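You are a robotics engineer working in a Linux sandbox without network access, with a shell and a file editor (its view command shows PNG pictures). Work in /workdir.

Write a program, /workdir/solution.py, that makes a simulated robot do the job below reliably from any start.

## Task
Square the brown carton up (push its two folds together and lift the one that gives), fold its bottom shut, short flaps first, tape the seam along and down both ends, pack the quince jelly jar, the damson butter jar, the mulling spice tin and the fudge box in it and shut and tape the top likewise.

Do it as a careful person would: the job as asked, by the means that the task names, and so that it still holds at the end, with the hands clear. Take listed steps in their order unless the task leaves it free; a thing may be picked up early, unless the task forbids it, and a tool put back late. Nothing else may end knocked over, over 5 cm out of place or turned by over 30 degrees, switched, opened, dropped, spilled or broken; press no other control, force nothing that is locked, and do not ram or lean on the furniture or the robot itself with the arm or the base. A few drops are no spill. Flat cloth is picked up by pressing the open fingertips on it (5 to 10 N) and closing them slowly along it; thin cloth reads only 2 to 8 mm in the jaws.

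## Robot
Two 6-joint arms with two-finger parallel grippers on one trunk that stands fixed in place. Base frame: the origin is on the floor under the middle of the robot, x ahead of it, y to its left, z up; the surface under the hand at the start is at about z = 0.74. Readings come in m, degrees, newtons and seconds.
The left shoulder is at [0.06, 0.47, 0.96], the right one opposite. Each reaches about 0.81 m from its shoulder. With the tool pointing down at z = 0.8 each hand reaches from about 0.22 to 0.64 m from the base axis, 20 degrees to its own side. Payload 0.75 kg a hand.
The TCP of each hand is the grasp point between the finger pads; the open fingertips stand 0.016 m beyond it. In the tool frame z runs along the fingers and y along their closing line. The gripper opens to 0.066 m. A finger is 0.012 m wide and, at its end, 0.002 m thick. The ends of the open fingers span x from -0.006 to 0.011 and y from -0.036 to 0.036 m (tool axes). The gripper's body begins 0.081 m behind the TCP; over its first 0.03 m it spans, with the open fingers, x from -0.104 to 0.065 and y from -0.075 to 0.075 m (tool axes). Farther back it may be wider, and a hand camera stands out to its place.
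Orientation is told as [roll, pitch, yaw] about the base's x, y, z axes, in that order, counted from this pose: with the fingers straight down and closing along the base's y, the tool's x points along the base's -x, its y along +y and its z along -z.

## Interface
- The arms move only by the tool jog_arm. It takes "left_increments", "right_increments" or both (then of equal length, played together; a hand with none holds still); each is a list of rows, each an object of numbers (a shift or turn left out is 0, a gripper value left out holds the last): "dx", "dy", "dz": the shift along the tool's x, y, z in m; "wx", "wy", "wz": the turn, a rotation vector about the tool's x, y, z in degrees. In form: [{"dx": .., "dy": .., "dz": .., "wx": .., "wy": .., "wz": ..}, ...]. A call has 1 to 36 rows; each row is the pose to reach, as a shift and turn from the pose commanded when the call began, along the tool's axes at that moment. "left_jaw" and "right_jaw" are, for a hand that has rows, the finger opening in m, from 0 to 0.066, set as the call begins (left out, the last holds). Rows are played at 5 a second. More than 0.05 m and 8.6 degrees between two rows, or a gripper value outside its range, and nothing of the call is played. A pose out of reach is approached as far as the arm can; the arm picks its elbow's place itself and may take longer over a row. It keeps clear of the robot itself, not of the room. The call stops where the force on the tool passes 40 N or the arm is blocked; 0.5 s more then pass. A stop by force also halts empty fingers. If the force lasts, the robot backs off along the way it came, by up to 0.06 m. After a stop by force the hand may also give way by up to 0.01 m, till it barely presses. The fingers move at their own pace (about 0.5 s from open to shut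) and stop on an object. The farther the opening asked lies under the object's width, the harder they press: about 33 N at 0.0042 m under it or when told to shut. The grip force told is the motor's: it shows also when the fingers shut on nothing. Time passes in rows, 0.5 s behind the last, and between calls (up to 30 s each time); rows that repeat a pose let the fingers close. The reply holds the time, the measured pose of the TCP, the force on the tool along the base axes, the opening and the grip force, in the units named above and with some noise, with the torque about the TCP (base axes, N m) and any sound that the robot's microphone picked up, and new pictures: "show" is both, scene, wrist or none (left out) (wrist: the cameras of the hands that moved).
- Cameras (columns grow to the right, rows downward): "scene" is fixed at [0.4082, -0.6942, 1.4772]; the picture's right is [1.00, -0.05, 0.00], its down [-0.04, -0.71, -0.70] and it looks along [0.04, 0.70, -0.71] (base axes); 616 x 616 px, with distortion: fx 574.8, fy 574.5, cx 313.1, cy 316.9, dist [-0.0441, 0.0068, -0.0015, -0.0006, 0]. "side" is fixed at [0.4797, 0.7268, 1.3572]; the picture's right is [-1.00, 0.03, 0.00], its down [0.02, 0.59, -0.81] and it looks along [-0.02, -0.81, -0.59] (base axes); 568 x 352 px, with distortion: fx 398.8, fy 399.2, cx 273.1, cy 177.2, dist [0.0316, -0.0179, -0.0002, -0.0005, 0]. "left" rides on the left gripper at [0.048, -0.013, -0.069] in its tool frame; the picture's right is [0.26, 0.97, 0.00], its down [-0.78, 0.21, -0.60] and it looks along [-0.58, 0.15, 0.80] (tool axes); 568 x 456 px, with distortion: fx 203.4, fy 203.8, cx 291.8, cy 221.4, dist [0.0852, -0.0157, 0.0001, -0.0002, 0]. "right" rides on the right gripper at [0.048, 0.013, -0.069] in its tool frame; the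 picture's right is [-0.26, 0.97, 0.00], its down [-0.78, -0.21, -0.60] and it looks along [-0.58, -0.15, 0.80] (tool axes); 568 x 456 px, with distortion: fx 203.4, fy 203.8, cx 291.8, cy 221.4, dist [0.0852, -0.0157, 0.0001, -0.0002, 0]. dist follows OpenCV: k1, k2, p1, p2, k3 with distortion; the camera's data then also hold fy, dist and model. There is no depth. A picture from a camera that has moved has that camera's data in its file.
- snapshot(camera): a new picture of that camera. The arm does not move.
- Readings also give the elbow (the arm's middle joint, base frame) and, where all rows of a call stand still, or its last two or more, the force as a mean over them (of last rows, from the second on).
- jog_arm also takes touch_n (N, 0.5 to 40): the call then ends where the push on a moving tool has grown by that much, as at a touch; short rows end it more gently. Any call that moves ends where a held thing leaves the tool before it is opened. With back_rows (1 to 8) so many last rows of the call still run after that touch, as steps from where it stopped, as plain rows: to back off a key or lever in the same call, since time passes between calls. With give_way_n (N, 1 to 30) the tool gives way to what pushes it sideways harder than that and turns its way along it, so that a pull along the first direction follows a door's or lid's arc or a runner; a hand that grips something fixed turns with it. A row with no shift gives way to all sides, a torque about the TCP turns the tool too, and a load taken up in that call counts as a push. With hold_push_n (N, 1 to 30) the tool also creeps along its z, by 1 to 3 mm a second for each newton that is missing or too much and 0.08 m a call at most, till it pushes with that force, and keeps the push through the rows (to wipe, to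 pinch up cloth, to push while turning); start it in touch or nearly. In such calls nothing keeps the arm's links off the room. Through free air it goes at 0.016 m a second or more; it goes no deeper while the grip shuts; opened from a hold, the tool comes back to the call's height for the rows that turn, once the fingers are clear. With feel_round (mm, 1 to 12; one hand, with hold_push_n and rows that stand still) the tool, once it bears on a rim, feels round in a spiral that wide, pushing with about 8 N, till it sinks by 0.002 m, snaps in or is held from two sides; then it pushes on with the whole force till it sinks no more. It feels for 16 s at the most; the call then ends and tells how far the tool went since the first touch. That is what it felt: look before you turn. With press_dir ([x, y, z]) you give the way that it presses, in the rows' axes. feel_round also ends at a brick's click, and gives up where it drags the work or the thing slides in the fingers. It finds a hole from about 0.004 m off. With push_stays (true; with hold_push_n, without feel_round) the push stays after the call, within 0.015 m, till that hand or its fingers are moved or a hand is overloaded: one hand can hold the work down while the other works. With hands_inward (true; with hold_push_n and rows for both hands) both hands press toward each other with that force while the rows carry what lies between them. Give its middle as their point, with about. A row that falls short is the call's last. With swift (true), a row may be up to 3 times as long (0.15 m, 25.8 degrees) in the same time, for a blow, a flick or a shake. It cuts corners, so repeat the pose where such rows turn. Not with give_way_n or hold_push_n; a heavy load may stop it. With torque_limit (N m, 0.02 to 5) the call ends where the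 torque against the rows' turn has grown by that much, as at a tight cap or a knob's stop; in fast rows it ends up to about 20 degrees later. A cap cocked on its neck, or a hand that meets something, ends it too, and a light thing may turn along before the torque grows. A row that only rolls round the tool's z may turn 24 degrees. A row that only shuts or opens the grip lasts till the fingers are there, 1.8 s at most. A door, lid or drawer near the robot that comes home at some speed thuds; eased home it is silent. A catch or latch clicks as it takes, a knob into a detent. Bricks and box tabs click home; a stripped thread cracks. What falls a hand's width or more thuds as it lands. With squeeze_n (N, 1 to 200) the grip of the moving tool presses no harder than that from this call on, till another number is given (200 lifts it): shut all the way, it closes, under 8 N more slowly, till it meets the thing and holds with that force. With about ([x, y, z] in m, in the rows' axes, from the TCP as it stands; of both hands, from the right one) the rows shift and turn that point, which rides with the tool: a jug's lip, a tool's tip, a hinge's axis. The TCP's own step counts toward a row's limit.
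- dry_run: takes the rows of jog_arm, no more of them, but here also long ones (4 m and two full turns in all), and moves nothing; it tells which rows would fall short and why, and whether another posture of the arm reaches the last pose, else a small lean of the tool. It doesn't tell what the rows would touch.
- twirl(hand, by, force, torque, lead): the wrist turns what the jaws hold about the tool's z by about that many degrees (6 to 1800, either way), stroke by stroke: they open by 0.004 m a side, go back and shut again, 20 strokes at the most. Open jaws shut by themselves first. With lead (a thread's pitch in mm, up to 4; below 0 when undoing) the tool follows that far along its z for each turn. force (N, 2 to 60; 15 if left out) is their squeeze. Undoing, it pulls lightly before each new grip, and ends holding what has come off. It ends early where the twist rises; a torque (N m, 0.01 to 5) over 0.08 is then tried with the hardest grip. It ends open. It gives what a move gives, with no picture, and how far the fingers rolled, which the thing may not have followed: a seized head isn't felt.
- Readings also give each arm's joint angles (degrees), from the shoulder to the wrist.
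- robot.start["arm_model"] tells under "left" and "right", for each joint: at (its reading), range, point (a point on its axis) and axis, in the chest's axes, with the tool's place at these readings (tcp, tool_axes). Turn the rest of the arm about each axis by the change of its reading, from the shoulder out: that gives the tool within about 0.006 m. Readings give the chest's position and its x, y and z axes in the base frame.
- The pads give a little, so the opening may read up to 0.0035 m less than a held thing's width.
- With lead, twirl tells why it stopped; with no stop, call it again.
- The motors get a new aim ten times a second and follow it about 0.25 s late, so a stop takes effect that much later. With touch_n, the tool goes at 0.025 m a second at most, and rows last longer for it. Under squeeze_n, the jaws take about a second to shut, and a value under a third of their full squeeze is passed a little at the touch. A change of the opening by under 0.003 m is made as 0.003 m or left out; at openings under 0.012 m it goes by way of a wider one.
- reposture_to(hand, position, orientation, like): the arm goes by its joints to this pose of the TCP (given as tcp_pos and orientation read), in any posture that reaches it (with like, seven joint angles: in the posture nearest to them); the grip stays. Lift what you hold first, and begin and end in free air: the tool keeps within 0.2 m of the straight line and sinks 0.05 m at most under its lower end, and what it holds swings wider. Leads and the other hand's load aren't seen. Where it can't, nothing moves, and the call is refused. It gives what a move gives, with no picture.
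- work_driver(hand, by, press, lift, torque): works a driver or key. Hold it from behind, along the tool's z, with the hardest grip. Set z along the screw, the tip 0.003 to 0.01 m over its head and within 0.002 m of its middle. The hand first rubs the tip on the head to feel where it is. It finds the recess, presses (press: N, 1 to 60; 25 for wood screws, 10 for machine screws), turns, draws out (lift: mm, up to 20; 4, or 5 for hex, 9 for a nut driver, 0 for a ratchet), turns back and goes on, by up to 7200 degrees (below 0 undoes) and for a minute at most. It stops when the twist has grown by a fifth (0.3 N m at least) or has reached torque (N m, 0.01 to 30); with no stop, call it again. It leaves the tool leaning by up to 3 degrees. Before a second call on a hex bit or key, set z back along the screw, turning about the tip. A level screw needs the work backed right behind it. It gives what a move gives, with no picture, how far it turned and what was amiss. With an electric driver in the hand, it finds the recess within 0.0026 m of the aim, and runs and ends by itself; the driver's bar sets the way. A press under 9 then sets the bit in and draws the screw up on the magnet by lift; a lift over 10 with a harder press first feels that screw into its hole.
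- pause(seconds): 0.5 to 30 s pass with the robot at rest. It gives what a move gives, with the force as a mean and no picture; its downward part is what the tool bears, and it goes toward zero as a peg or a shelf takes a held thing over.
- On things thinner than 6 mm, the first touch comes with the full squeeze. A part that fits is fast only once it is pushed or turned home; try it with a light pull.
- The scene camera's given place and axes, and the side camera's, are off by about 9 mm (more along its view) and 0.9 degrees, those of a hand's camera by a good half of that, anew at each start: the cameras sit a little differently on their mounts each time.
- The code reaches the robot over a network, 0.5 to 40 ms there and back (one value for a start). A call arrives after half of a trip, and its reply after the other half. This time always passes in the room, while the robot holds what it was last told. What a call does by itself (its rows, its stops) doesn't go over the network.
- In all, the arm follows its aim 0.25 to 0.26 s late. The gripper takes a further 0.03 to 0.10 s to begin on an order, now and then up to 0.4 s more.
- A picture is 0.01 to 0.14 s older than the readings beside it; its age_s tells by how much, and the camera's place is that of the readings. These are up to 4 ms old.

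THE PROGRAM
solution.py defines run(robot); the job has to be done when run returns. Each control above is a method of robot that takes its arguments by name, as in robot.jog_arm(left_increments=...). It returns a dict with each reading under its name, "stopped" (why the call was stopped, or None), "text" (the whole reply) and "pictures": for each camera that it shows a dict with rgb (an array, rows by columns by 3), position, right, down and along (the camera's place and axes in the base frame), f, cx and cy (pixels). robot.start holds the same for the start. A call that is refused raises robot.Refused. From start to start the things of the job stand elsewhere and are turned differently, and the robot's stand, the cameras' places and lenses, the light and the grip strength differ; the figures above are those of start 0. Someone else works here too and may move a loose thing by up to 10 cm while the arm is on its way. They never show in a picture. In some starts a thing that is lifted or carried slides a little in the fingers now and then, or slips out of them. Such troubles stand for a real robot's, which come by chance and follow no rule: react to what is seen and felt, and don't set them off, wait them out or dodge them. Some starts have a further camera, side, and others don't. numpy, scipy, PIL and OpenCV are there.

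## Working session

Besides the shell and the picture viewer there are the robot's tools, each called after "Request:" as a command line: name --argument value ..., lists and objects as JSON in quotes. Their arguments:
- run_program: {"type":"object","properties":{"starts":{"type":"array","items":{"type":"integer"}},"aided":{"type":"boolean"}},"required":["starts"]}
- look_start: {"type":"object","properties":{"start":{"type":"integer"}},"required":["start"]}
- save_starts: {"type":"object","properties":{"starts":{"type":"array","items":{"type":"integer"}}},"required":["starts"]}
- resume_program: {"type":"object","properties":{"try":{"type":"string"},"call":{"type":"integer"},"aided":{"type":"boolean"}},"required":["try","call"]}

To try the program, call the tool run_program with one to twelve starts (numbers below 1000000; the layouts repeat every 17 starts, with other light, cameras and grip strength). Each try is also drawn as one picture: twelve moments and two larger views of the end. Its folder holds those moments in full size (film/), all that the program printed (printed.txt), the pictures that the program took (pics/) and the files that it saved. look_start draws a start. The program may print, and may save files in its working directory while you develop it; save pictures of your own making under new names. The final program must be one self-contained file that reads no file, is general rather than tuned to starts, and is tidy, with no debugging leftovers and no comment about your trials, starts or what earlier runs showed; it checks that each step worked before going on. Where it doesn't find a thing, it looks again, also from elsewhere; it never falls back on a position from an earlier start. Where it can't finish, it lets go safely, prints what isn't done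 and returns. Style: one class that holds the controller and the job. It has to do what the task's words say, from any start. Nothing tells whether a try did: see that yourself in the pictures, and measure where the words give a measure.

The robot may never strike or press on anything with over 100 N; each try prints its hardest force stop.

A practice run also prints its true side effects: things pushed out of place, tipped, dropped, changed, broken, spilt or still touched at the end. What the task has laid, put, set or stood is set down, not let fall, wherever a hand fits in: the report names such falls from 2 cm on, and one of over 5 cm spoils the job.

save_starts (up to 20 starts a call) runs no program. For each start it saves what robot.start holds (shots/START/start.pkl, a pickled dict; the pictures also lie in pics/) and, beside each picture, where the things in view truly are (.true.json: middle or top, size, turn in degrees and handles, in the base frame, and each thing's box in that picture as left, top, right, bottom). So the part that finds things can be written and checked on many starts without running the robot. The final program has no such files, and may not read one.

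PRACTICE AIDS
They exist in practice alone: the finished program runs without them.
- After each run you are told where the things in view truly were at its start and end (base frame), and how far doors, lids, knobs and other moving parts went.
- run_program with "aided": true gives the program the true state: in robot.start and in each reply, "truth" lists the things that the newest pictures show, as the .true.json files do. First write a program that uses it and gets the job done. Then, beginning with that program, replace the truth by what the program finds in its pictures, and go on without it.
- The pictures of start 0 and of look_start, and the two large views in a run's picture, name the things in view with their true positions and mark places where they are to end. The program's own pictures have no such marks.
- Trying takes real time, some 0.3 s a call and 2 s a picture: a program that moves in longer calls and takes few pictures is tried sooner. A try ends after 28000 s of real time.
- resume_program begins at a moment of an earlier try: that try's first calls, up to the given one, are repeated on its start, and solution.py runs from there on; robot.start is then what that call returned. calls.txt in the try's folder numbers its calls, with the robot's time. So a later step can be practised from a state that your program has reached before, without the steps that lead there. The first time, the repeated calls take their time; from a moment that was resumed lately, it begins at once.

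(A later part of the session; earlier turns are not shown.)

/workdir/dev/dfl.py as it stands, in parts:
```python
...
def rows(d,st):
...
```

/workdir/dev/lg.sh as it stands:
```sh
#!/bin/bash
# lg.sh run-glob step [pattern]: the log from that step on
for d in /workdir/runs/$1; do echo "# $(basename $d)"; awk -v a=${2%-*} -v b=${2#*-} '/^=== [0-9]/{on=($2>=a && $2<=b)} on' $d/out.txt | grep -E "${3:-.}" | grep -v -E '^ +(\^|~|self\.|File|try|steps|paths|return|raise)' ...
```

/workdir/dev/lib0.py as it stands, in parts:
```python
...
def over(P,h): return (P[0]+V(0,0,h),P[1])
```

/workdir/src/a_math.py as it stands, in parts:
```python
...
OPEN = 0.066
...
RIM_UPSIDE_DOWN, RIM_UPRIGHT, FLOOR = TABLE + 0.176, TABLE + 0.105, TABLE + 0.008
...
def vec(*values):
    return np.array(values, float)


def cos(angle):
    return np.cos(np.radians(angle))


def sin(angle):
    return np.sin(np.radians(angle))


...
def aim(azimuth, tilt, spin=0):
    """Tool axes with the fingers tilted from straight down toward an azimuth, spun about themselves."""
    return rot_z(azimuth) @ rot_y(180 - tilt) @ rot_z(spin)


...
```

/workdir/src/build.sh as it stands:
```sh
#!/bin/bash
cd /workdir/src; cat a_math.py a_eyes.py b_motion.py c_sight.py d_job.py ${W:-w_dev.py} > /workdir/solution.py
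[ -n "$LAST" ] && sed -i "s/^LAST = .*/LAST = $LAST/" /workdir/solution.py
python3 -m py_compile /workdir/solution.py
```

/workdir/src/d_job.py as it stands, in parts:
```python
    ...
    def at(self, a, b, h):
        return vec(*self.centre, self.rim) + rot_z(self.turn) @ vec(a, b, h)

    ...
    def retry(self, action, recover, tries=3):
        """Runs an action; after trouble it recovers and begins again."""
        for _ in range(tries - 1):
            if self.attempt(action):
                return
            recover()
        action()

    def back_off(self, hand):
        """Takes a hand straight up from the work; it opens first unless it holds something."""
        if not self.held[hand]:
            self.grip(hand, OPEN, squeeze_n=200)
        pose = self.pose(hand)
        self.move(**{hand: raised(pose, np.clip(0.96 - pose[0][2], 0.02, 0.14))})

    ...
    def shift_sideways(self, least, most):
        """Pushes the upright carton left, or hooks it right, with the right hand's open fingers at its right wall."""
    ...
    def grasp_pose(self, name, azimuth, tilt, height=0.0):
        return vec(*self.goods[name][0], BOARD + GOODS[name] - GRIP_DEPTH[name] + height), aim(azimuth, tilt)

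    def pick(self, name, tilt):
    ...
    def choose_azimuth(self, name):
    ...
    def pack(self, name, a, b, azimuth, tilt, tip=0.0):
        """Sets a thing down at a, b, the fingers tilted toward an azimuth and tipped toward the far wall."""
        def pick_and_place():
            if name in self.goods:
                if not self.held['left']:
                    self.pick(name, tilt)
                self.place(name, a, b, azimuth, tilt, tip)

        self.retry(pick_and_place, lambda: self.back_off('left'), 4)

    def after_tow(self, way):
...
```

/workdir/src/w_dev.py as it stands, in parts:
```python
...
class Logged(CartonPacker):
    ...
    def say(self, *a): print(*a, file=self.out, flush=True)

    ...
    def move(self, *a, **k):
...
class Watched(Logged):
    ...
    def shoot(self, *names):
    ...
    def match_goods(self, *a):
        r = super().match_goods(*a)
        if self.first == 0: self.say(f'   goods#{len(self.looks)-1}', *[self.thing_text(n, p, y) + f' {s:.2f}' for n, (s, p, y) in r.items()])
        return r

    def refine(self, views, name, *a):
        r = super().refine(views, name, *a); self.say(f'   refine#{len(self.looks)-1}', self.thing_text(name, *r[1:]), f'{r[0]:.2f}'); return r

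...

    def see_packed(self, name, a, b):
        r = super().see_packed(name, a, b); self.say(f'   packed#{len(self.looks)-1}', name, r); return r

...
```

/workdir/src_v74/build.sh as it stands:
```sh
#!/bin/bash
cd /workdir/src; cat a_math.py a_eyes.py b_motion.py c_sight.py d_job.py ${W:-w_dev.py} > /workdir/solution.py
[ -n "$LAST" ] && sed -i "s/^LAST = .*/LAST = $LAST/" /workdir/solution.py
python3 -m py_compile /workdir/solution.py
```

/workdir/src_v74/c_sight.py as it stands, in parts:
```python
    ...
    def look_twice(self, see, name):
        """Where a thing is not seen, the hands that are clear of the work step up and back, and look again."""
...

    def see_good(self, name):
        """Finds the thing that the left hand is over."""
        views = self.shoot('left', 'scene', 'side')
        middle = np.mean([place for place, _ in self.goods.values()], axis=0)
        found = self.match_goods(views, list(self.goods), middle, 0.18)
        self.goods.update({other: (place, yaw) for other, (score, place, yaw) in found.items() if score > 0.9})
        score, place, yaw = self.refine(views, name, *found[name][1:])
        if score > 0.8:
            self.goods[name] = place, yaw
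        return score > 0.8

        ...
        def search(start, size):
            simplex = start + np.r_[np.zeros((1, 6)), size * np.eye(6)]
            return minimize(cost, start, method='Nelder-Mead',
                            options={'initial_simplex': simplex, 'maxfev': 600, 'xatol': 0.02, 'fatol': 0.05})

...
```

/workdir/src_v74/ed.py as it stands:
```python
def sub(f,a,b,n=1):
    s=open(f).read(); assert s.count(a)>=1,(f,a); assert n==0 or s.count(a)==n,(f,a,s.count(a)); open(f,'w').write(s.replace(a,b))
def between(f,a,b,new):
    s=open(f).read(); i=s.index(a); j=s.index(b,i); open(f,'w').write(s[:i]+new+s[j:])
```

```bash
cd /workdir/dev; cat sp2.py | head -30; diff <(sed -n '/def fold_short_flaps/,/def pinch/p' ../src_v74/d_job.py) <(sed -n '/def fold_short_flaps/,/def pinch/p' ../src/d_job.py); diff <(sed -n '/def fold_short_flaps/,/def pinch/p' ../src_v63/d_job.py) <(sed -n '/def fold_short_flaps/,/def pinch/p' ../src/d_job.py)
cat > sf.py <<'E'
import sys,glob,re,numpy as np
for run in sys.argv[1].split(','):
  for d in sorted(glob.glob('/workdir/runs/'+run)):
    L=open(d+'/out.txt').read().splitlines(); step=None; rows=[]
    for s in L:
        m=re.match(r'=== (\d+)',s)
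        if m: step=int(m[1])
        m=re.search(r'\] (fold_short_flaps|meet_left_flap):\d+ t=\S+ S\((-?\d+),(-?\d+),\d+\) A(-?\d+) t\d+ sk(-?\d+) (.*?)\|',s)
        if m: rows.append((step,m[1],int(m[2]),int(m[3]),int(m[4]),dict((k,int(v)) for k,v in re.findall(r'([FLNR])(-?\d+)',m[6]))))
    o=''
    for i,r in enumerate(rows):
        if r[1]=='meet_left_flap' and rows[i-1][1]!='meet_left_flap':
            a,b,c=rows[i-3],rows[i-2],rows[i-1]; A=np.radians(a[4]); dx,dy=b[2]-a[2],b[3]-a[3]
            o+=f" | s{r[0]} F0={a[5].get('F')} da={dx*np.cos(A)+dy*np.sin(A):4.0f} db={-dx*np.sin(A)+dy*np.cos(A):3.0f} dA={b[4]-a[4]} F{c[5].get('F')} N{c[5].get('N')} R{c[5].get('R')}"
    print(d.split('/')[-1],o)
E
python3 sf.py "074_*,076_*,077_*"
```

```text
import glob,sys,pickle,numpy as np
sys.path.insert(0,'/workdir'); import solution as S
from scipy.spatial.transform import Rotation
def tip(L,h):
    ax=Rotation.from_euler('xyz',L[h+'_orientation'],degrees=True).as_matrix()@S.TOOL_DOWN
    return np.array(L[h+'_tcp_pos'])+S.TCP_TO_TIP*ax[:,2]
for d in sorted(sum([glob.glob(f'/workdir/runs/{p}') for p in sys.argv[1:]],[])):
    try: L=pickle.load(open(d+'/log.pkl','rb'))
    except Exception: continue
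    rows=[]
    for l in L:
        at=l.get('at',[''])[0]
        if at=='push_folds': rows.append(l)
        elif at in('raise_walls','square_up') and rows:
            ln=[r['at'][1] for r in rows]; u=sorted(set(ln))
            if len(u)>=7:
                G=lambda k:[r['L'] for r in rows if r['at'][1]==u[k]]
                sp=lambda R:np.linalg.norm(tip(R,'left')-tip(R,'right'))*1000
                z0=tip(G(2)[-1],'left')[2]
                th=[t['now'] for t in G(6)[-1].get('truth',[]) if 'left wall' in t['name'] or 'right wall' in t['name']]
                print(d[-12:],'Lz',[round((tip(R,'left')[2]-z0)*1000,1) for R in (G(3)[-1],G(4)[-1],G(5)[-1],G(6)[-1])],'span',[round(sp(R)-sp(G(4)[-1])) for R in G(5)],round(sp(G(6)[-1])-sp(G(4)[-1])),'th',th[:1])
            rows=[]
28,29c28,30
<         way_down = (0.019, -0.015, 0.034), (0.005, -0.02, 0.005), (0.002, -0.028, -0.025)
<         self.move(right=[(self.at(*place), upright) for place in way_down], step=0.012)
---
>         inside_right_flap = (0.019, -0.013, 0.034), (0.005, -0.013, 0.005), (0.003, -0.014, -0.012)
>         aside = (0.002, -0.028, -0.02), (0.001, -0.028, -0.025)
>         self.move(right=[(self.at(*place), upright) for place in inside_right_flap + aside], step=0.012)
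28,29c28,30
<         way_down = (0.019, -0.015, 0.034), (0.005, -0.02, 0.005), (0.002, -0.028, -0.025)
<         self.move(right=[(self.at(*place), upright) for place in way_down], step=0.012)
---
>         inside_right_flap = (0.019, -0.013, 0.034), (0.005, -0.013, 0.005), (0.003, -0.014, -0.012)
>         aside = (0.002, -0.028, -0.02), (0.001, -0.028, -0.025)
>         self.move(right=[(self.at(*place), upright) for place in inside_right_flap + aside], step=0.012)
074_start400  | s3 F0=61 da=  -6 db= -8 dA=-3 F108 N82 R-6 | s14 F0=57 da=   0 db=  0 dA=0 F105 N96 R-55
074_start401  | s3 F0=59 da=  -3 db= -9 dA=-1 F108 N92 R-6 | s14 F0=56 da=   0 db=  0 dA=0 F104 N95 R-54
074_start402  | s3 F0=59 da=  -3 db= -6 dA=-3 F106 N88 R-5 | s14 F0=58 da=   0 db=  0 dA=0 F104 N97 R-57
074_start403  | s3 F0=59 da=  -3 db= -5 dA=-2 F103 N79 R-4 | s14 F0=56 da=   0 db=  0 dA=0 F104 N95 R-56
074_start404  | s3 F0=59 da=  -4 db= -7 dA=-2 F107 N86 R-6 | s14 F0=58 da=   0 db=  0 dA=0 F105 N97 R-56
074_start405  | s3 F0=58 da=  -1 db= -4 dA=-2 F97 N75 R-2 | s3 F0=61 da=  -2 db= -8 dA=-1 F105 N89 R-5 | s14 F0=56 da=  -1 db= -1 dA=0 F104 N96 R-56
074_start406  | s3 F0=59 da=  -4 db= -9 dA=-2 F109 N91 R-5 | s14 F0=57 da=   0 db=  0 dA=0 F99 N100 R-55
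074_start407  | s3 F0=59 da=  -4 db= -7 dA=-3 F106 N88 R-5 | s14 F0=56 da=   0 db=  0 dA=0 F104 N96 R-56
074_start408  | s3 F0=59 da=  -2 db= -7 dA=-2 F105 N87 R-6 | s14 F0=57 da=  -0 db= -1 dA=0 F100 N102 R-56
074_start409  | s3 F0=60 da=  -4 db= -7 dA=-2 F108 N90 R-6 | s14 F0=56 da=   0 db=  0 dA=0 F104 N97 R-56
074_start410 
074_start411  | s3 F0=59 da=  -3 db= -5 dA=-2 F99 N61 R-2 | s3 F0=62 da=   0 db= -5 dA=-1 F106 N96 R-4 | s14 F0=56 da=   0 db=  0 dA=0 F104 N93 R-54
076_start401  | s3 F0=59 da=  -4 db= -7 dA=-1 F105 N92 R-6
076_start402  | s3 F0=58 da=  -4 db= -8 dA=-1 F106 N90 R-5 | s14 F0=57 da=   0 db= -2 dA=0 F101 N99 R-57
076_start405  | s3 F0=58 da=  -4 db= -8 dA=-2 F105 N88 R-6 | s14 F0=57 da=   0 db=  0 dA=0 F105 N95 R-55
076_start410  | s3 F0=58 da=  -5 db= -9 dA=-3 F108 N87 R-5
076_start412  | s3 F0=59 da=  -3 db= -7 dA=0 F106 N94 R-6 | s14 F0=56 da=   0 db=  0 dA=0 F101 N101 R-56
076_start413  | s3 F0=58 da=  -2 db= -7 dA=-1 F104 N96 R-6 | s14 F0=55 da=   1 db= -1 dA=0 F100 N100 R-55
076_start414  | s3 F0=60 da=  -4 db= -8 dA=-3 F105 N89 R-5 | s14 F0=57 da=   0 db=  0 dA=0 F99 N102 R-55
076_start415  | s3 F0=59 da=  -4 db= -8 dA=-2 F106 N93 R-5 | s14 F0=55 da=   1 db= -2 dA=0 F99 N102 R-57
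076_start416  | s3 F0=60 da=  -3 db= -6 dA=-1 F106 N92 R-6 | s14 F0=56 da=   0 db=  0 dA=0 F99 N104 R-56
076_start417  | s3 F0=60 da=  -6 db= -8 dA=-1 F108 N86 R-5 | s14 F0=57 da=   0 db=  0 dA=0 F102 N100 R-55
076_start418  | s3 F0=58 da=  -3 db= -7 dA=-1 F105 N92 R-6 | s14 F0=56 da=  -0 db= -1 dA=0 F102 N100 R-55
076_start419  | s3 F0=60 da=  -3 db= -7 dA=-1 F106 N88 R-6 | s14 F0=57 da=   0 db=  0 dA=0 F102 N100 R-56
077_start401  | s3 F0=60 da=  -4 db= -8 dA=-1 F106 N95 R-6 | s14 F0=56 da=  -1 db= -1 dA=0 F102 N100 R-55
077_start410  | s3 F0=59 da=  -4 db= -8 dA=-1 F107 N93 R-6
077_start412  | s3 F0=60 da=  -1 db= -8 dA=-2 F106 N98 R-6 | s14 F0=56 da=   0 db=  0 dA=0 F100 N101 R-55
077_start415  | s3 F0=58 da=  -5 db= -8 dA=-1 F105 N92 R-5 | s14 F0=57 da=   0 db=  0 dA=0 F100 N102 R-56
077_start420  | s3 F0=59 da=  -9 db= -8 dA=-3 F110 N75 R-4 | s3 F0=66 da=  -4 db= -6 dA=-2 F108 N88 R-4 | s14 F0=56 da=   0 db=  0 dA=0 F102 N102 R-55
077_start421  | s3 F0=60 da=  -2 db= -7 dA=-2 F106 N92 R-6 | s14 F0=55 da=   0 db=  0 dA=0 F104 N99 R-56
077_start422  | s3 F0=58 da=  -8 db= -9 dA=-3 F105 N78 R-4 | s3 F0=63 da=  -8 db= -7 dA=-1 F104 N78 R-4 | s14 F0=56 da=   0 db=  0 dA=0 F101 N99 R-54
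077_start423  | s3 F0=59 da=  -2 db= -7 dA=-1 F107 N94 R-6 | s14 F0=56 da=   0 db=  0 dA=0 F102 N99 R-54
077_start424  | s3 F0=60 da=  -7 db= -9 dA=-2 F108 N85 R-6 | s14 F0=56 da=   0 db=  0 dA=0 F100 N102 R-56
077_start425  | s3 F0=58 da=  -4 db= -7 dA=-1 F103 N91 R-4 | s14 F0=57 da=   0 db=  0 dA=0 F100 N101 R-55
077_start426  | s3 F0=60 da=  -3 db= -7 dA=-1 F108 N93 R-5 | s14 F0=56 da=   0 db=  0 dA=0 F101 N102 R-56
077_start427  | s3 F0=59 da=  -3 db= -6 dA=-1 F105 N92 R-5 | s14 F0=56 da=   1 db= -1 dA=0 F102 N100 R-54
```

```bash
cd /workdir/src; cat > /tmp/e.py <<'E'
from ed import *
sub('d_job.py', """        self.move(right=[(self.at(*place), upright) for place in inside_right_flap + aside], step=0.012)
""", """        drag = 0.003 if self.rim == RIM_UPSIDE_DOWN else 0.0  # the empty carton slides along by so much
        self.move(right=[(self.at(a - drag, b, h), upright) for a, b, h in inside_right_flap + aside], step=0.012)
""")
sub('d_job.py', """        self.retry(pick_and_place, lambda: self.back_off('left'), 4)
""", """        self.retry(pick_and_place, self.look_over_goods, 5)

    def look_over_goods(self):
        \"\"\"Takes the left hand off; if it is empty, it finds the goods afresh from further back and from two sides.\"\"\"
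        self.back_off('left')
        if self.goods and not self.held['left']:
            views = []
            for shift in ((-0.13, -0.04), (-0.08, 0.04)):
                self.move(left=(vec(*self.middle_of_goods() + shift, 1.02), aim(0, 18)), swing=True)
                views += self.shoot('left')
            self.update_goods(views + self.shoot('scene', 'side'), 0.5)
""")
between('c_sight.py', "    def see_good(self, name):", "    def see_packed(", '''    def middle_of_goods(self):
        return np.mean([place for place, _ in self.goods.values()], axis=0)

    def update_goods(self, views, least):
        """Matches what is left to pack, and takes over the places that score well enough."""
        found = self.match_goods(views, list(self.goods), self.middle_of_goods(), 0.18)
        self.goods.update({name: (place, yaw) for name, (score, place, yaw) in found.items() if score > least})
        return found

    def see_good(self, name):
        """Finds the thing that the left hand is over."""
        views = self.shoot('left', 'scene', 'side')
        score, place, yaw = self.refine(views, name, *self.update_goods(views, 0.9)[name][1:])
        if score > 0.8:
            self.goods[name] = place, yaw
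        return score > 0.8

''')
sub('w_dev.py', "if self.first == 0: self.say(f'   goods", "if self.first == 0 or len(a[0]) > 3 or 'side' not in self.cameras and len(a[0]) > 2: self.say(f'   goods")
E
cat ed.py; PYTHONPATH=. python3 /tmp/e.py; sed -n '/def see_goods/,/def see_packed/p' c_sight.py; LAST=12 bash build.sh; grep -n "^ *285\|^285" ../runs/077_start410/calls.txt | head
```

```text
def sub(f,a,b,n=1):
    s=open(f).read(); assert s.count(a)>=1,(f,a); assert n==0 or s.count(a)==n,(f,a,s.count(a)); open(f,'w').write(s.replace(a,b))
def between(f,a,b,new):
    s=open(f).read(); i=s.index(a); j=s.index(b,i); open(f,'w').write(s[:i]+new+s[j:])
    def see_goods(self, views):
        views = views + self.shoot('left', 'scene', 'side')
        found = self.match_goods(views, list(GOODS), self.flat(0.03, 0.39, 0)[:2], 0.24)
        self.goods = {name: (place, yaw) for name, (score, place, yaw) in found.items() if score > 0.5}
        return len(self.goods) == len(GOODS)

    def middle_of_goods(self):
        return np.mean([place for place, _ in self.goods.values()], axis=0)

    def update_goods(self, views, least):
        """Matches what is left to pack, and takes over the places that score well enough."""
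        found = self.match_goods(views, list(self.goods), self.middle_of_goods(), 0.18)
        self.goods.update({name: (place, yaw) for name, (score, place, yaw) in found.items() if score > least})
        return found

    def see_good(self, name):
        """Finds the thing that the left hand is over."""
        views = self.shoot('left', 'scene', 'side')
        score, place, yaw = self.refine(views, name, *self.update_goods(views, 0.9)[name][1:])
        if score > 0.8:
            self.goods[name] = place, yaw
        return score > 0.8

    def see_packed(self, name, a, b):
285:285 376.1 s snapshot
```

Request:
resume_program --try "077_start410" --call 285 --aided true

```text
start 410: the program ran to its end; ended at 477 s after 110 calls; force stops 0; side effects: none; picture: runs/078_start410/film.png
truly, at the start (base frame, m): brown carton middle [0.47, -0.19, 0.742], turned -90.0 degrees; quince jelly jar middle [0.487, 0.152, 0.784], turned 154.0 degrees; brown carton inside top [0.425, -0.19, 0.818], turned -90.0 degrees; damson butter jar middle [0.41, 0.199, 0.784], turned 154.0 degrees; mulling spice tin middle [0.54, 0.237, 0.773], turned 140.0 degrees; fudge box middle [0.463, 0.284, 0.766], turned 151.0 degrees; preserves board middle [0.475, 0.218, 0.744], turned 148.0 degrees; brown carton left bottom flap middle [0.385, -0.155, 0.748], turned to 0.0 degrees (shut 90.0, open 0.0); brown carton front bottom flap middle [0.381, -0.19, 0.742], turned to 0.0 degrees (shut 90.0, open 0.0); brown carton left wall middle [0.47, -0.155, 0.748], turned to 2.0 degrees (shut 90.0, open 0.0); brown carton back bottom flap middle [0.381, -0.34, 0.751], turned to 0.0 degrees (shut 90.0, open 0.0); brown carton right bottom flap middle [0.385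, -0.375, 0.744], turned to -0.0 degrees (shut 90.0, open 0.0); brown carton left top flap middle [0.555, -0.155, 0.748], turned to 0.0 degrees (shut 90.0, open 0.0); brown carton back wall middle [0.47, -0.34, 0.751], turned to 178.0 degrees (shut 90.0, open 0.0); brown carton front top flap middle [0.559, -0.19, 0.742], turned to 0.0 degrees (shut 90.0, open 0.0)
truly, at the end (base frame, m): brown carton middle [0.379, -0.111, 0.795], turned 180.0 degrees; quince jelly jar middle [0.373, -0.005, 0.781], turned 138.0 degrees; damson butter jar middle [0.316, -0.034, 0.785], turned 10.0 degrees; mulling spice tin middle [0.376, -0.072, 0.77], turned 86.0 degrees; fudge box middle [0.44, -0.049, 0.767], turned 177.0 degrees; brown carton back top flap middle [0.378, 0.073, 0.867], turned to -49.4 degrees (shut 90.0, open 0.0); brown carton front top flap middle [0.379, -0.14, 0.869], turned to -54.1 degrees (shut 90.0, open 0.0); brown carton left top flap middle [0.49, -0.033, 0.879], turned to 0.0 degrees (shut 90.0, open 0.0); brown carton back wall middle [0.378, 0.043, 0.792], turned to 90.6 degrees (shut 90.0, open 0.0); brown carton right top flap middle [0.267, -0.032, 0.879], turned to -0.0 degrees (shut 90.0, open 0.0); brown carton left wall middle [0.49, -0.035, 0.794], turned to 89.4 degrees (shut 90.0, open 0.0); brown carton right wall middle [0.267, -0.033, 0.794], turned to 89.4 degrees (shut 90.0, open 0.0); brown carton back bottom flap middle [0.378, 0.004, 0.743], turned to 90.2 degrees (shut 90.0, open 0.0); brown carton front bottom flap middle [0.379, -0.074, 0.743], turned to 88.8 degrees (shut 90.0, open 0.0); preserves board middle [0.475, 0.218, 0.744], turned 148.0 degrees; brown carton left bottom flap middle [0.452, -0.036, 0.747], turned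 to 89.8 degrees (shut 90.0, open 0.0)
truly, parts that move: brown carton left bottom flap turns from 90 (shut) to 0 (open) degrees: 0 at the start, 0 to 103.9 on the way, 89.8 at the end; brown carton front bottom flap turns from 90 (shut) to 0 (open) degrees: 0 at the start, -6.1 to 90.3 on the way, 88.8 at the end; brown carton left wall turns from 90 (shut) to 0 (open) degrees: 2 at the start, 2 to 135 on the way, 89.4 at the end; brown carton back bottom flap turns from 90 (shut) to 0 (open) degrees: 0 at the start, -1.5 to 90.3 on the way, 90.2 at the end; brown carton right bottom flap turns from 90 (shut) to 0 (open) degrees: -0 at the start, -0 to 106.9 on the way, 89.8 at the end; brown carton left top flap turns from 90 (shut) to 0 (open) degrees: 0 at the start, 0 to 0 on the way, 0 at the end; brown carton back wall turns from 90 (shut) to 0 (open) degrees: 178 at the start, 45 to 178 on the way, 90.6 at the end; brown carton front top flap turns from 90 (shut) to 0 (open) degrees: 0 at the start, -109 to 5 on the way, -54.1 at the end
Trying again, as the spice tin is not in the jaws
```

```bash
cd /workdir/dev; W=200 ./lg.sh 078_start410 10-12 | grep -v "^\[.*place:" | head -50
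```

```text
# 078_start410
=== 10 pack the spice tin call=285 W=0
[286] pick:1685(379,-34,792) A0 t89 sk-1 F0 L-50 N0 R-54 |l e=[-1 -1 1] F=[-9 6 0] w=66
 refine#0 spi[537 239]ERR[-3 2] 1.55
[290] pick:1687(379,-34,792) A0 t89 sk-1 F0 L-50 N0 R-54 |l e=[-1 -2 3] F=[3 -2 6] w=66
 refine#1 spi[534 237]ERR[47 22] 1.69
[294] pick:1689(379,-34,792) A0 t89 sk-1 F0 L-50 N0 R-54 |l e=[1 1 1] F=[0 0 5] w=66
[295] pick:1690(379,-34,792) A0 t89 sk-1 F0 L-50 N0 R-54 |l e=[1 1 -1] F=[-5 4 5] w=0
 RETRY the spice tin is not in the jaws
[296] back_off:1002(379,-34,792) A0 t89 sk-1 F0 L-50 N0 R-54 |l e=[1 2 -1] F=[2 -1 1] w=66
[297] back_off:1004(379,-34,792) A0 t89 sk-1 F0 L-50 N0 R-54 |l e=[0 -2 -4] F=[-1 0 -8] w=66
[298] look_over_goods:1751(379,-34,792) A0 t89 sk-1 F0 L-50 N0 R-54 |l e=[3 -1 -2] F=[10 -12 2] w=66
[300] look_over_goods:1751(379,-34,792) A0 t89 sk-1 F0 L-50 N0 R-54 |l e=[-1 -2 -4] F=[12 -11 5] w=66
 goods#4 spi[478 216]ERR[-5 3] 1.10 qui[484 154]ERR[-3 2] 1.23 dam[406 202]ERR[-4 3] 1.40
[304] pick:1685(379,-34,792) A0 t89 sk-1 F0 L-50 N0 R-54 |l e=[-2 1 0] F=[-12 6 -1] w=66
 refine#5 spi[480 214]ERR[-3 1] 1.51
[308] pick:1687(379,-34,792) A0 t89 sk-1 F0 L-50 N0 R-54 |l e=[0 0 1] F=[2 -2 5] w=66
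 refine#6 spi[477 215]ERR[-6 2] 1.58
[312] pick:1689(379,-34,792) A0 t89 sk-1 F0 L-50 N0 R-54 |l e=[2 -1 2] F=[4 -2 7] w=66
[313] pick:1690(379,-34,792) A0 t89 sk-1 F0 L-50 N0 R-54 |l e=[2 -1 1] F=[-2 0 6] w=51
[314] pick:1691(379,-34,792) A0 t89 sk-1 F0 L-50 N0 R-54 |l e=[2 0 -6] F=[0 1 -9] w=51 spi[484 216 916]t1
 see#7 ag[52 -2 -5 67] 0.6s [376 -35] A0 sk-1 fl[-1 -50 -2 -57] ERR[-3 -1 0 0][-1 0 -2 -3] fud[64 -12 19]t1
 packed#8 spice tin True
 see#9 ag[51 1 45 68] 0.5s [376 -35] A0 sk-1 fl[-1 -50 -2 -57] ERR[-3 -1 0 0][-1 0 -2 -3] fud[64 -13 19]t1 spi[1 -36 20]t0
=== 11 pack the quince jar call=329 W=56
[330] shift_sideways:1670(379,-34,792) A0 t89 sk-1 F0 L-50 N0 R-54 |r e=[2 -3 4] F=[2 1 5] w=66
[331] shift_sideways:1672(378,-78,792) A0 t89 sk-1 F0 L-50 N0 R-54 |r e=[-2 2 0] F=[11 12 -4] w=66
[332] shift_sideways:1673(378,-79,792) A0 t89 sk-1 F0 L-50 N0 R-54 |r e=[-2 3 -2] F=[12 5 -1] w=66
 see#10 ag[49 -3 59 62] 0.5s [376 -79] A0 sk-1 fl[-1 -49 -2 -57] ERR[-2 0 0 0][-1 1 -2 -3] fud[63 -14 19]t1
[337] pick:1685(378,-79,792) A0 t89 sk-1 F0 L-50 N0 R-54 |l e=[2 0 0] F=[-18 13 -5] w=66
 refine#11 qui[485 153]ERR[-2 1] 1.88
[341] pick:1687(378,-79,792) A0 t89 sk-1 F0 L-50 N0 R-54 |l e=[1 2 2] F=[3 -2 5] w=66
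 refine#12 qui[483 154]ERR[-4 2] 1.82
[345] pick:1689(378,-79,792) A0 t89 sk-1 F0 L-50 N0 R-54 |l e=[2 2 2] F=[3 -2 5] w=66
[346] pick:1690(378,-79,792) A0 t89 sk-1 F0 L-50 N0 R-54 |l e=[2 1 1] F=[-1 0 6] w=45 qui[489 152 785]t3
[347] pick:1691(378,-79,792) A0 t89 sk-1 F0 L-50 N0 R-54 |l e=[1 3 -7] F=[-1 -1 -11] w=45 qui[487 154 905]t4
[348] shift_sideways:1670(378,-79,792) A0 t89 sk-1 F0 L-50 N0 R-54 |r e=[0 -2 2] F=[-7 -4 6] w=66 qui[488 154 907]t4
[349] shift_sideways:1672(378,-34,796) A0 t91 sk0 F0 L-50 N0 R-54 |r e=[1 0 1] F=[-8 -6 7] w=66 spi[376 -72 770]t2 qui[488 154 908]t4
[350] shift_sideways:1673(378,-36,792) A0 t89 sk0 F0 L-49 N0 R-54 |r e=[-1 0 -4] F=[0 0 -8] w=66 qui[488 153 909]t3
 see#13 ag[54 1 16 70] 0.5s [376 -38] A0 sk-1 fl[-1 -48 -2 -57] ERR[-3 -2 0 0][-1 2 -2 -3] fud[64 -12 19]t1
 see#14 ag[54 -1 8 65] 0.5s [376 -38] A0 sk-1 fl[-1 -49 -2 -57] ERR[-2 -2 0 0][-1 1 -2 -3] fud[64 -12 19]t1
 packed#15 quince jar True
 see#16 ag[57 5 46 68] 0.5s [376 -33] A0 sk-1 fl[-1 -51 -2 -55] ERR[-2 1 0 0][-1 -2 -2 -1] fud[64 -15 19]t1 spi[0 -39 22]t2 qui[-3 28 33]t1
=== 12 pack the damson jar call=369 W=110
[370] pick:1685(378,-34,795) A0 t91 sk0 F0 L-49 N0 R-54 |l e=[-1 0 -3] F=[13 -10 1] w=64 spi[376 -72 770]t2
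 refine#17 dam[408 201]ERR[-2 2] 1.93
[374] pick:1687(378,-34,795) A0 t91 sk0 F0 L-49 N0 R-54 |l e=[-1 0 3] F=[2 -2 6] w=64 spi[376 -72 770]t2
 refine#18 dam[406 201]ERR[-4 2] 1.52
[378] pick:1689(378,-34,795) A0 t91 sk0 F0 L-49 N0 R-54 |l e=[1 0 1] F=[3 -2 6] w=64
[379] pick:1690(378,-34,795) A0 t91 sk0 F0 L-49 N0 R-54 |l e=[1 0 0] F=[-5 4 6] w=45
```

```bash
cd /workdir/src; cat > /tmp/e.py <<'E'
from ed import *
between('d_job.py', "    def pick(self, name, tilt):", "        self.move(left=[self.grasp_pose(name, azimuth, tilt, 0.04)", '''    def pick(self, name, tilt):
        for heights in ((0.13,), (0.13, 0.06)):
            self.shift_sideways(-1, self.goods[name][0][1] - 0.21)
            azimuth = self.choose_azimuth(name)
            self.move(left=[self.grasp_pose(name, azimuth, tilt, h) for h in heights], left_jaw=OPEN, swing=True)
            self.look_twice(lambda: self.see_good(name), name)
''')
E
PYTHONPATH=. python3 /tmp/e.py; sed -n '/    def pick(self, name/,/def choose/p' d_job.py; bash build.sh; cd ../dev; python3 fw2.py "077_*" | cut -c1-210
```

```text
    def pick(self, name, tilt):
        for heights in ((0.13,), (0.13, 0.06)):
            self.shift_sideways(-1, self.goods[name][0][1] - 0.21)
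            azimuth = self.choose_azimuth(name)
            self.move(left=[self.grasp_pose(name, azimuth, tilt, h) for h in heights], left_jaw=OPEN, swing=True)
            self.look_twice(lambda: self.see_good(name), name)
        self.move(left=[self.grasp_pose(name, azimuth, tilt, 0.04), self.grasp_pose(name, azimuth, tilt)], step=0.015)
        self.take('left', name, 0.036, 0.06, hold=4, squeeze_n=12 if name == 'fudge box' else 200)
        self.move(left=self.grasp_pose(name, azimuth, tilt, 0.2 - GOODS[name]))

    def choose_azimuth(self, name):
401 sk0 126,-3,-52 l10k2F-9 | 128,-4,-53 l10k1F-6 | 128,-5,-41 l10k3F7R | 128,-5,-30 l12k4F21R | 128,-5,-20 l14k2F20 | 128,-8,-10 l16k3F17R
401 sk-0 128,-1,-48 l11k2F-6 | 128,-3,-48 l11k2F-3R | 126,-4,-36 l12k3F9R | 128,-2,-23 l14k3F17 | 126,-3,-14 l16k3F17R | 128,-3,-3 l19k1F14
410 sk1 127,-1,-51 l11k1F-10 | 127,-4,-53 l12k0F-7 | 125,-4,-42 l13k1F17R | 127,-4,-33 l15k-1F21R | 127,-3,-21 l17k0F22 | 127,-4,-10 l19k0F21R
412 sk1 128,3,-55 l11k-1F-13 | 126,-0,-58 l12k0F-9 | 127,-2,-46 l13k0F6R | 128,-1,-34 l15k0F20R | 126,-1,-21 l17k-1F22 | 126,-1,-11 l19k-1F17R
412 sk-1 127,2,-54 l11k2F-8 | 127,2,-56 l12k3F-5R | 126,1,-43 l13k1F6!R | 127,6,-31 l15k1F12R | 127,6,-20 l17k0F13 | 128,7,-8 l20k0F14R
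415 sk1 127,-3,-57 l11k2F-10 | 126,-1,-58 l12k-1F-7 | 125,-4,-45 l13k0F6R | 126,-2,-33 l15k-2F18R | 126,-2,-22 l17k-1F18 | 126,-2,-10 l19k0F19R
415 sk-1 128,-2,-53 l11k1F-5 | 127,-2,-54 l12k2F-4R | 126,-0,-40 l13k0F5!R | 127,0,-29 l15k0F11R | 127,1,-16 l17k1F10R | 127,1,-7 l19k0F6
420 sk1 127,4,-56 l10k0F-7 | 128,3,-57 l11k0F-5 | 128,0,-45 l12k3F8R | 127,0,-32 l14k1F10R | 129,5,-19 l17k-1F12 | 127,1,-10 l18k0F11R
420 sk-1 127,5,-54 l10k1F-5 | 126,3,-55 l11k1F-2R | 128,2,-42 l12k2F7!R | 127,3,-28 l14k2F13R | 127,4,-19 l16k1F10 | 127,3,-7 l18k2F12R
421 sk-0 127,3,-56 l9k2F-9 | 128,1,-56 l11k2F-7 | 128,0,-46 l12k1F10R | 129,-1,-34 l14k1F20R | 128,-1,-26 l16k1F17 | 127,-2,-14 l18k0F18R
421 sk1 129,4,-54 l10k0F-6 | 127,3,-53 l11k1F-3R | 127,3,-45 l12k1F6!R | 127,3,-30 l14k2F14R | 129,3,-21 l16k2F14 | 128,2,-11 l18k1F14R
422 sk1 127,5,-54 l10k1F-10 | 128,3,-58 l12k-1F-9 | 129,2,-44 l13k2F6R | 128,1,-33 l15k1F20R | 128,1,-22 l17k-1F17 | 128,2,-11 l19k0F16R
422 sk-1 130,-0,-51 l11k2F-4 | 126,-0,-52 l11k2F-2R | 127,-1,-39 l12k4F7!R | 127,3,-27 l14k1F8 | 126,4,-17 l16k2F9R | 126,1,-5 l18k3F9
423 sk2 128,2,-55 l10k1F-11 | 127,1,-56 l12k1F-7 | 127,-0,-47 l12k0F5R | 126,0,-34 l14k-1F18R | 127,0,-23 l16k0F20 | 127,-0,-12 l18k-1F17R
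423 sk-1 126,4,-52 l10k1F-6 | 127,3,-52 l12k3F-5R | 127,2,-42 l12k2F6!R | 126,4,-29 l14k2F13R | 126,4,-18 l16k3F12 | 127,5,-7 l18k2F12R
424 sk1 129,3,-56 l10k1F-7 | 128,1,-57 l11k3F-5 | 129,0,-44 l13k2F8R | 126,1,-31 l14k4F18R | 127,1,-22 l16k3F17 | 128,1,-12 l18k3F18R
424 sk-2 127,2,-52 l10k1F-5 | 126,1,-51 l11k2F-2R | 128,0,-40 l12k2F8!R | 126,3,-26 l14k3F14 | 127,3,-16 l16k3F13R | 127,3,-4 l18k3F14
425 sk1 126,6,-52 l10k1F-9 | 127,-0,-54 l12k1F-7 | 129,-1,-39 l14k2F13R | 129,-2,-31 l15k3F20R | 128,-4,-19 l17k5F21 | 127,-4,-9 l19k4F20R
425 sk-1 125,6,-52 l10k-1F-7 | 128,6,-53 l12k-1F-4R | 127,5,-40 l13k0F7!R | 126,7,-25 l14k3F12 | 127,7,-15 l17k2F13R | 125,6,-7 l18k1F11
426 sk1 127,1,-55 l9k1F-10 | 128,-1,-57 l11k1F-6 | 126,-3,-44 l12k1F8R | 126,3,-32 l14k-1F20R | 126,1,-23 l16k-2F19 | 126,-3,-12 l18k1F17R
426 sk-1 127,1,-53 l10k2F-7 | 129,-0,-52 l11k3F-3R | 127,-1,-41 l12k4F8!R | 128,0,-29 l13k5F10R | 127,2,-18 l15k4F14 | 127,1,-6 l17k3F13R
427 sk0 126,3,-54 l11k0F-11 | 127,-0,-56 l12k-1F-5 | 127,-2,-44 l13k-2F8R | 128,-1,-33 l15k0F22R | 127,-1,-23 l17k-1F19 | 125,-1,-12 l18k-1F19R
427 sk0 128,2,-53 l11k1F-6 | 127,1,-54 l12k1F-4R | 127,0,-43 l12k2F7!R | 128,1,-31 l15k1F12R | 129,2,-18 l17k1F13 | 127,5,-7 l19k0F12R
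```

```bash
cd /workdir/src; python3 fake2.py 2>&1 | tail -20 | cut -c1-200
```

```text
3 fold_right_flap 1334 right fast joint : 17 layouts, worst (1, -24)
3 fold_short_flaps 1284 hands : 17 layouts, worst (0, 12)
3 fold_short_flaps 1285 hands : 17 layouts, worst (0, 28)
3 hold_seam 1360 hands : 17 layouts, worst (0, 28)
7 roll_over 1628 right gun : 4:13
9 pick 1688 left platform : 6:9
9 take 602 left platform : 6:9
10 pick 1688 left leaflet : 15:6
10 pick 1688 left quince jar : 7 layouts, worst (11, 8)
10 pick 1690 left leaflet : 15:14
10 take 602 left leaflet : 15:6
10 take 602 left quince jar : 7 layouts, worst (11, 8)
14 fold_left_flap 1309 hands : 17 layouts, worst (1, 18)
14 fold_right_flap 1334 right fast joint : 17 layouts, worst (0, -25)
14 fold_right_flap 1334 right platform : 17 layouts, worst (1, 14)
14 fold_right_flap 1338 right platform : 13 layouts, worst (1, 19)
14 fold_short_flaps 1272 left platform : 17 layouts, worst (0, 13)
14 fold_short_flaps 1284 hands : 17 layouts, worst (0, 15)
16 hold_beside_seam 1521 hands : 0:29 2:29 7:29 14:29
16 lift_gun 1472 left fast joint : 17 layouts, worst (0, -21)
```

Request:
run_program --starts '[430,431,432,433,434,435,436,437,438,439,440,441]' --aided true

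```text
start 430: the program ran to its end; ended at 591 s after 473 calls; force stops 0; side effects: none; picture: runs/079_start430/film.png
truly, at the start (base frame, m): brown carton middle [0.42, -0.14, 0.742], turned -90.0 degrees; quince jelly jar middle [0.538, 0.287, 0.784], turned -96.0 degrees; brown carton inside top [0.375, -0.14, 0.818], turned -90.0 degrees; damson butter jar middle [0.519, 0.199, 0.784], turned -96.0 degrees; mulling spice tin middle [0.44, 0.308, 0.773], turned -110.0 degrees; fudge box middle [0.422, 0.22, 0.766], turned -99.0 degrees; brown carton left bottom flap middle [0.335, -0.105, 0.748], turned to 0.0 degrees (shut 90.0, open 0.0); brown carton front bottom flap middle [0.331, -0.14, 0.742], turned to 0.0 degrees (shut 90.0, open 0.0); brown carton left wall middle [0.42, -0.105, 0.748], turned to 2.0 degrees (shut 90.0, open 0.0); brown carton back bottom flap middle [0.331, -0.29, 0.751], turned to 0.0 degrees (shut 90.0, open 0.0); brown carton back wall middle [0.42, -0.29, 0.751], turned to 178.0 degrees (shut 90.0, open 0.0); brown carton left top flap middle [0.505, -0.105, 0.748], turned to 0.0 degrees (shut 90.0, open 0.0); brown carton front top flap middle [0.509, -0.14, 0.742], turned to 0.0 degrees (shut 90.0, open 0.0); brown carton back top flap middle [0.509, -0.29, 0.751], turned to 0.0 degrees (shut 90.0, open 0.0); preserves board middle [0.48, 0.254, 0.744], turned -102.0 degrees
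truly, at the end (base frame, m): brown carton middle [0.339, -0.22, 0.792], turned 149.0 degrees; brown carton front top flap middle [0.359, -0.187, 0.844], turned to 89.3 degrees (shut 90.0, open 0.0); brown carton right top flap middle [0.316, -0.117, 0.839], turned to 90.0 degrees (shut 90.0, open 0.0); brown carton back top flap middle [0.4, -0.122, 0.843], turned to 90.3 degrees (shut 90.0, open 0.0); brown carton right wall middle [0.284, -0.097, 0.792], turned to 90.5 degrees (shut 90.0, open 0.0); brown carton left top flap middle [0.443, -0.192, 0.839], turned to 90.0 degrees (shut 90.0, open 0.0); brown carton back wall middle [0.42, -0.089, 0.792], turned to 89.5 degrees (shut 90.0, open 0.0); brown carton right bottom flap middle [0.316, -0.117, 0.745], turned to 89.7 degrees (shut 90.0, open 0.0); brown carton left wall middle [0.475, -0.212, 0.792], turned to 90.5 degrees (shut 90.0, open 0.0); red tape gun middle [0.456, -0.511, 0.769], turned 5.0 degrees
truly, parts that move: brown carton left bottom flap turns from 90 (shut) to 0 (open) degrees: 0 at the start, 0 to 105.4 on the way, 89.7 at the end; brown carton front bottom flap turns from 90 (shut) to 0 (open) degrees: 0 at the start, -6.8 to 90.3 on the way, 90 at the end; brown carton left wall turns from 90 (shut) to 0 (open) degrees: 2 at the start, 2 to 135 on the way, 90.5 at the end; brown carton back bottom flap turns from 90 (shut) to 0 (open) degrees: 0 at the start, -1.9 to 90.3 on the way, 90 at the end; brown carton back wall turns from 90 (shut) to 0 (open) degrees: 178 at the start, 45 to 178 on the way, 89.5 at the end; brown carton left top flap turns from 90 (shut) to 0 (open) degrees: 0 at the start, -2.7 to 103 on the way, 90 at the end; brown carton front top flap turns from 90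 (shut) to 0 (open) degrees: 0 at the start, -114.7 to 90.3 on the way, 89.3 at the end; brown carton back top flap turns from 90 (shut) to 0 (open) degrees: 0 at the start, -108.1 to 90.3 on the way, 90.3 at the end

start 431: the program ran to its end; ended at 389 s after 339 calls; force stops 4, the hardest at 50 N; side effects: fudge box broken; picture: runs/079_start431/film.png
truly, at the start (base frame, m): brown carton middle [0.37, -0.14, 0.742], turned -90.0 degrees; quince jelly jar middle [0.354, 0.187, 0.784], turned -173.0 degrees; brown carton inside top [0.325, -0.14, 0.818], turned -90.0 degrees; damson butter jar middle [0.264, 0.185, 0.784], turned -173.0 degrees; mulling spice tin middle [0.352, 0.287, 0.773], turned 173.0 degrees; fudge box middle [0.262, 0.285, 0.766], turned -176.0 degrees; brown carton left bottom flap middle [0.285, -0.105, 0.748], turned to 0.0 degrees (shut 90.0, open 0.0); brown carton left wall middle [0.37, -0.105, 0.748], turned to 2.0 degrees (shut 90.0, open 0.0); brown carton front bottom flap middle [0.281, -0.14, 0.742], turned to 0.0 degrees (shut 90.0, open 0.0); brown carton left top flap middle [0.455, -0.105, 0.748], turned to 0.0 degrees (shut 90.0, open 0.0); preserves board middle [0.308, 0.236, 0.744], turned -179.0 degrees; brown carton front top flap middle [0.459, -0.14, 0.742], turned to 0.0 degrees (shut 90.0, open 0.0); brown carton back wall middle [0.37, -0.29, 0.751], turned to 178.0 degrees (shut 90.0, open 0.0); brown carton back bottom flap middle [0.281, -0.29, 0.751], turned to 0.0 degrees (shut 90.0, open 0.0); brown carton back top flap middle [0.459, -0.29, 0.751], turned to 0.0 degrees (shut 90.0, open 0.0); carton leaflet middle [0.7, -0.109, 0.873], turned -77.0 degrees
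truly, at the end (base frame, m): brown carton middle [0.345, -0.208, 0.792], turned 180.0 degrees; quince jelly jar middle [0.354, 0.187, 0.784], turned -173.0 degrees; brown carton inside top [0.346, -0.131, 0.748], turned 180.0 degrees; damson butter jar middle [0.264, 0.185, 0.784], turned -173.0 degrees; mulling spice tin middle [0.354, 0.286, 0.773], turned 174.0 degrees; fudge box middle [0.293, 0.265, 0.764], turned -176.0 degrees; brown carton front top flap middle [0.345, -0.239, 0.864], turned to -56.3 degrees (shut 90.0, open 0.0); preserves board middle [0.308, 0.236, 0.744], turned -179.0 degrees; brown carton right top flap middle [0.232, -0.13, 0.877], turned to -0.0 degrees (shut 90.0, open 0.0); brown carton left top flap middle [0.455, -0.131, 0.877], turned to 0.0 degrees (shut 90.0, open 0.0); brown carton front bottom flap middle [0.345, -0.169, 0.742], turned to 90.2 degrees (shut 90.0, open 0.0); brown carton back top flap middle [0.342, -0.023, 0.865], turned to -55.0 degrees (shut 90.0, open 0.0); brown carton right wall middle [0.232, -0.13, 0.792], turned to 88.3 degrees (shut 90.0, open 0.0); brown carton left wall middle [0.455, -0.131, 0.792], turned to 88.3 degrees (shut 90.0, open 0.0); brown carton left bottom flap middle [0.417, -0.132, 0.746], turned to 89.9 degrees (shut 90.0, open 0.0); brown carton right bottom flap middle [0.27, -0.129, 0.746], turned to 89.9 degrees (shut 90.0, open 0.0)
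truly, parts that move: brown carton left bottom flap turns from 90 (shut) to 0 (open) degrees: 0 at the start, 0 to 105.2 on the way, 89.9 at the end; brown carton left wall turns from 90 (shut) to 0 (open) degrees: 2 at the start, 2 to 135 on the way, 88.3 at the end; brown carton front bottom flap turns from 90 (shut) to 0 (open) degrees: 0 at the start, -5.8 to 90.3 on the way, 90.2 at the end; brown carton left top flap turns from 90 (shut) to 0 (open) degrees: 0 at the start, 0 to 0 on the way, 0 at the end; brown carton front top flap turns from 90 (shut) to 0 (open) degrees: 0 at the start, -112.7 to 4.6 on the way, -56.3 at the end; brown carton back wall turns from 90 (shut) to 0 (open) degrees: 178 at the start, 45 to 178 on the way, 91.7 at the end; brown carton back bottom flap turns from 90 (shut) to 0 (open) degrees: 0 at the start, -1.5 to 90.3 on the way, 90.2 at the end; brown carton back top flap turns from 90 (shut) to 0 (open) degrees: 0 at the start, -110.2 to 2.4 on the way, -55 at the end
Trying again, as the fudge box is not in the jaws
Trying again, as the left arm was blocked
Trying again, as the left arm was blocked
Trying again, as the left arm was blocked

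start 432: the program ran to its end; ended at 635 s after 510 calls; force stops 0; side effects: none; picture: runs/079_start432/film.png
truly, at the start (base frame, m): brown carton middle [0.47, -0.09, 0.742], turned -90.0 degrees; quince jelly jar middle [0.573, 0.348, 0.784], turned -101.0 degrees; brown carton inside top [0.425, -0.09, 0.818], turned -90.0 degrees; damson butter jar middle [0.547, 0.262, 0.784], turned -101.0 degrees; mulling spice tin middle [0.477, 0.377, 0.773], turned -115.0 degrees; fudge box middle [0.452, 0.29, 0.766], turned -104.0 degrees; brown carton left bottom flap middle [0.385, -0.055, 0.748], turned to 0.0 degrees (shut 90.0, open 0.0); brown carton front bottom flap middle [0.381, -0.09, 0.742], turned to 0.0 degrees (shut 90.0, open 0.0); brown carton left wall middle [0.47, -0.055, 0.748], turned to 2.0 degrees (shut 90.0, open 0.0); brown carton back bottom flap middle [0.381, -0.24, 0.751], turned to 0.0 degrees (shut 90.0, open 0.0); brown carton back wall middle [0.47, -0.24, 0.751], turned to 178.0 degrees (shut 90.0, open 0.0); brown carton right bottom flap middle [0.385, -0.275, 0.744], turned to -0.0 degrees (shut 90.0, open 0.0); brown carton left top flap middle [0.555, -0.055, 0.748], turned to 0.0 degrees (shut 90.0, open 0.0); brown carton front top flap middle [0.559, -0.09, 0.742], turned to 0.0 degrees (shut 90.0, open 0.0); brown carton right wall middle [0.47, -0.275, 0.744], turned to 2.0 degrees (shut 90.0, open 0.0); preserves board middle [0.512, 0.319, 0.744], turned -107.0 degrees
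truly, at the end (base frame, m): brown carton middle [0.357, -0.184, 0.792], turned 144.0 degrees; brown carton right top flap middle [0.342, -0.078, 0.839], turned to 90.0 degrees (shut 90.0, open 0.0); brown carton front top flap middle [0.379, -0.153, 0.843], turned to 90.3 degrees (shut 90.0, open 0.0); brown carton back top flap middle [0.424, -0.09, 0.843], turned to 90.3 degrees (shut 90.0, open 0.0); brown carton right wall middle [0.311, -0.056, 0.792], turned to 89.7 degrees (shut 90.0, open 0.0); brown carton left top flap middle [0.461, -0.164, 0.839], turned to 90.0 degrees (shut 90.0, open 0.0); brown carton back wall middle [0.446, -0.059, 0.792], turned to 90.3 degrees (shut 90.0, open 0.0); brown carton left wall middle [0.492, -0.187, 0.792], turned to 89.7 degrees (shut 90.0, open 0.0); red tape gun middle [0.51, -0.437, 0.769], turned -10.0 degrees
truly, parts that move: brown carton left bottom flap turns from 90 (shut) to 0 (open) degrees: 0 at the start, 0 to 106.8 on the way, 89.7 at the end; brown carton front bottom flap turns from 90 (shut) to 0 (open) degrees: 0 at the start, -4.6 to 90.3 on the way, 90 at the end; brown carton left wall turns from 90 (shut) to 0 (open) degrees: 2 at the start, 2 to 135 on the way, 89.7 at the end; brown carton back bottom flap turns from 90 (shut) to 0 (open) degrees: 0 at the start, -1.5 to 90.3 on the way, 90 at the end; brown carton back wall turns from 90 (shut) to 0 (open) degrees: 178 at the start, 45 to 178 on the way, 90.3 at the end; brown carton right bottom flap turns from 90 (shut) to 0 (open) degrees: -0 at the start, -0 to 108.8 on the way, 89.7 at the end; brown carton left top flap turns from 90 (shut) to 0 (open) degrees: 0 at the start, -1.5 to 103.7 on the way, 90 at the end; brown carton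 front top flap turns from 90 (shut) to 0 (open) degrees: 0 at the start, -111.2 to 90.3 on the way, 90.3 at the end
Trying again, as the tape ran off the seam
Trying again, as the tape ran off the seam

start 433: the program ran to its end; ended at 637 s after 516 calls; force stops 0; side effects: none; picture: runs/079_start433/film.png
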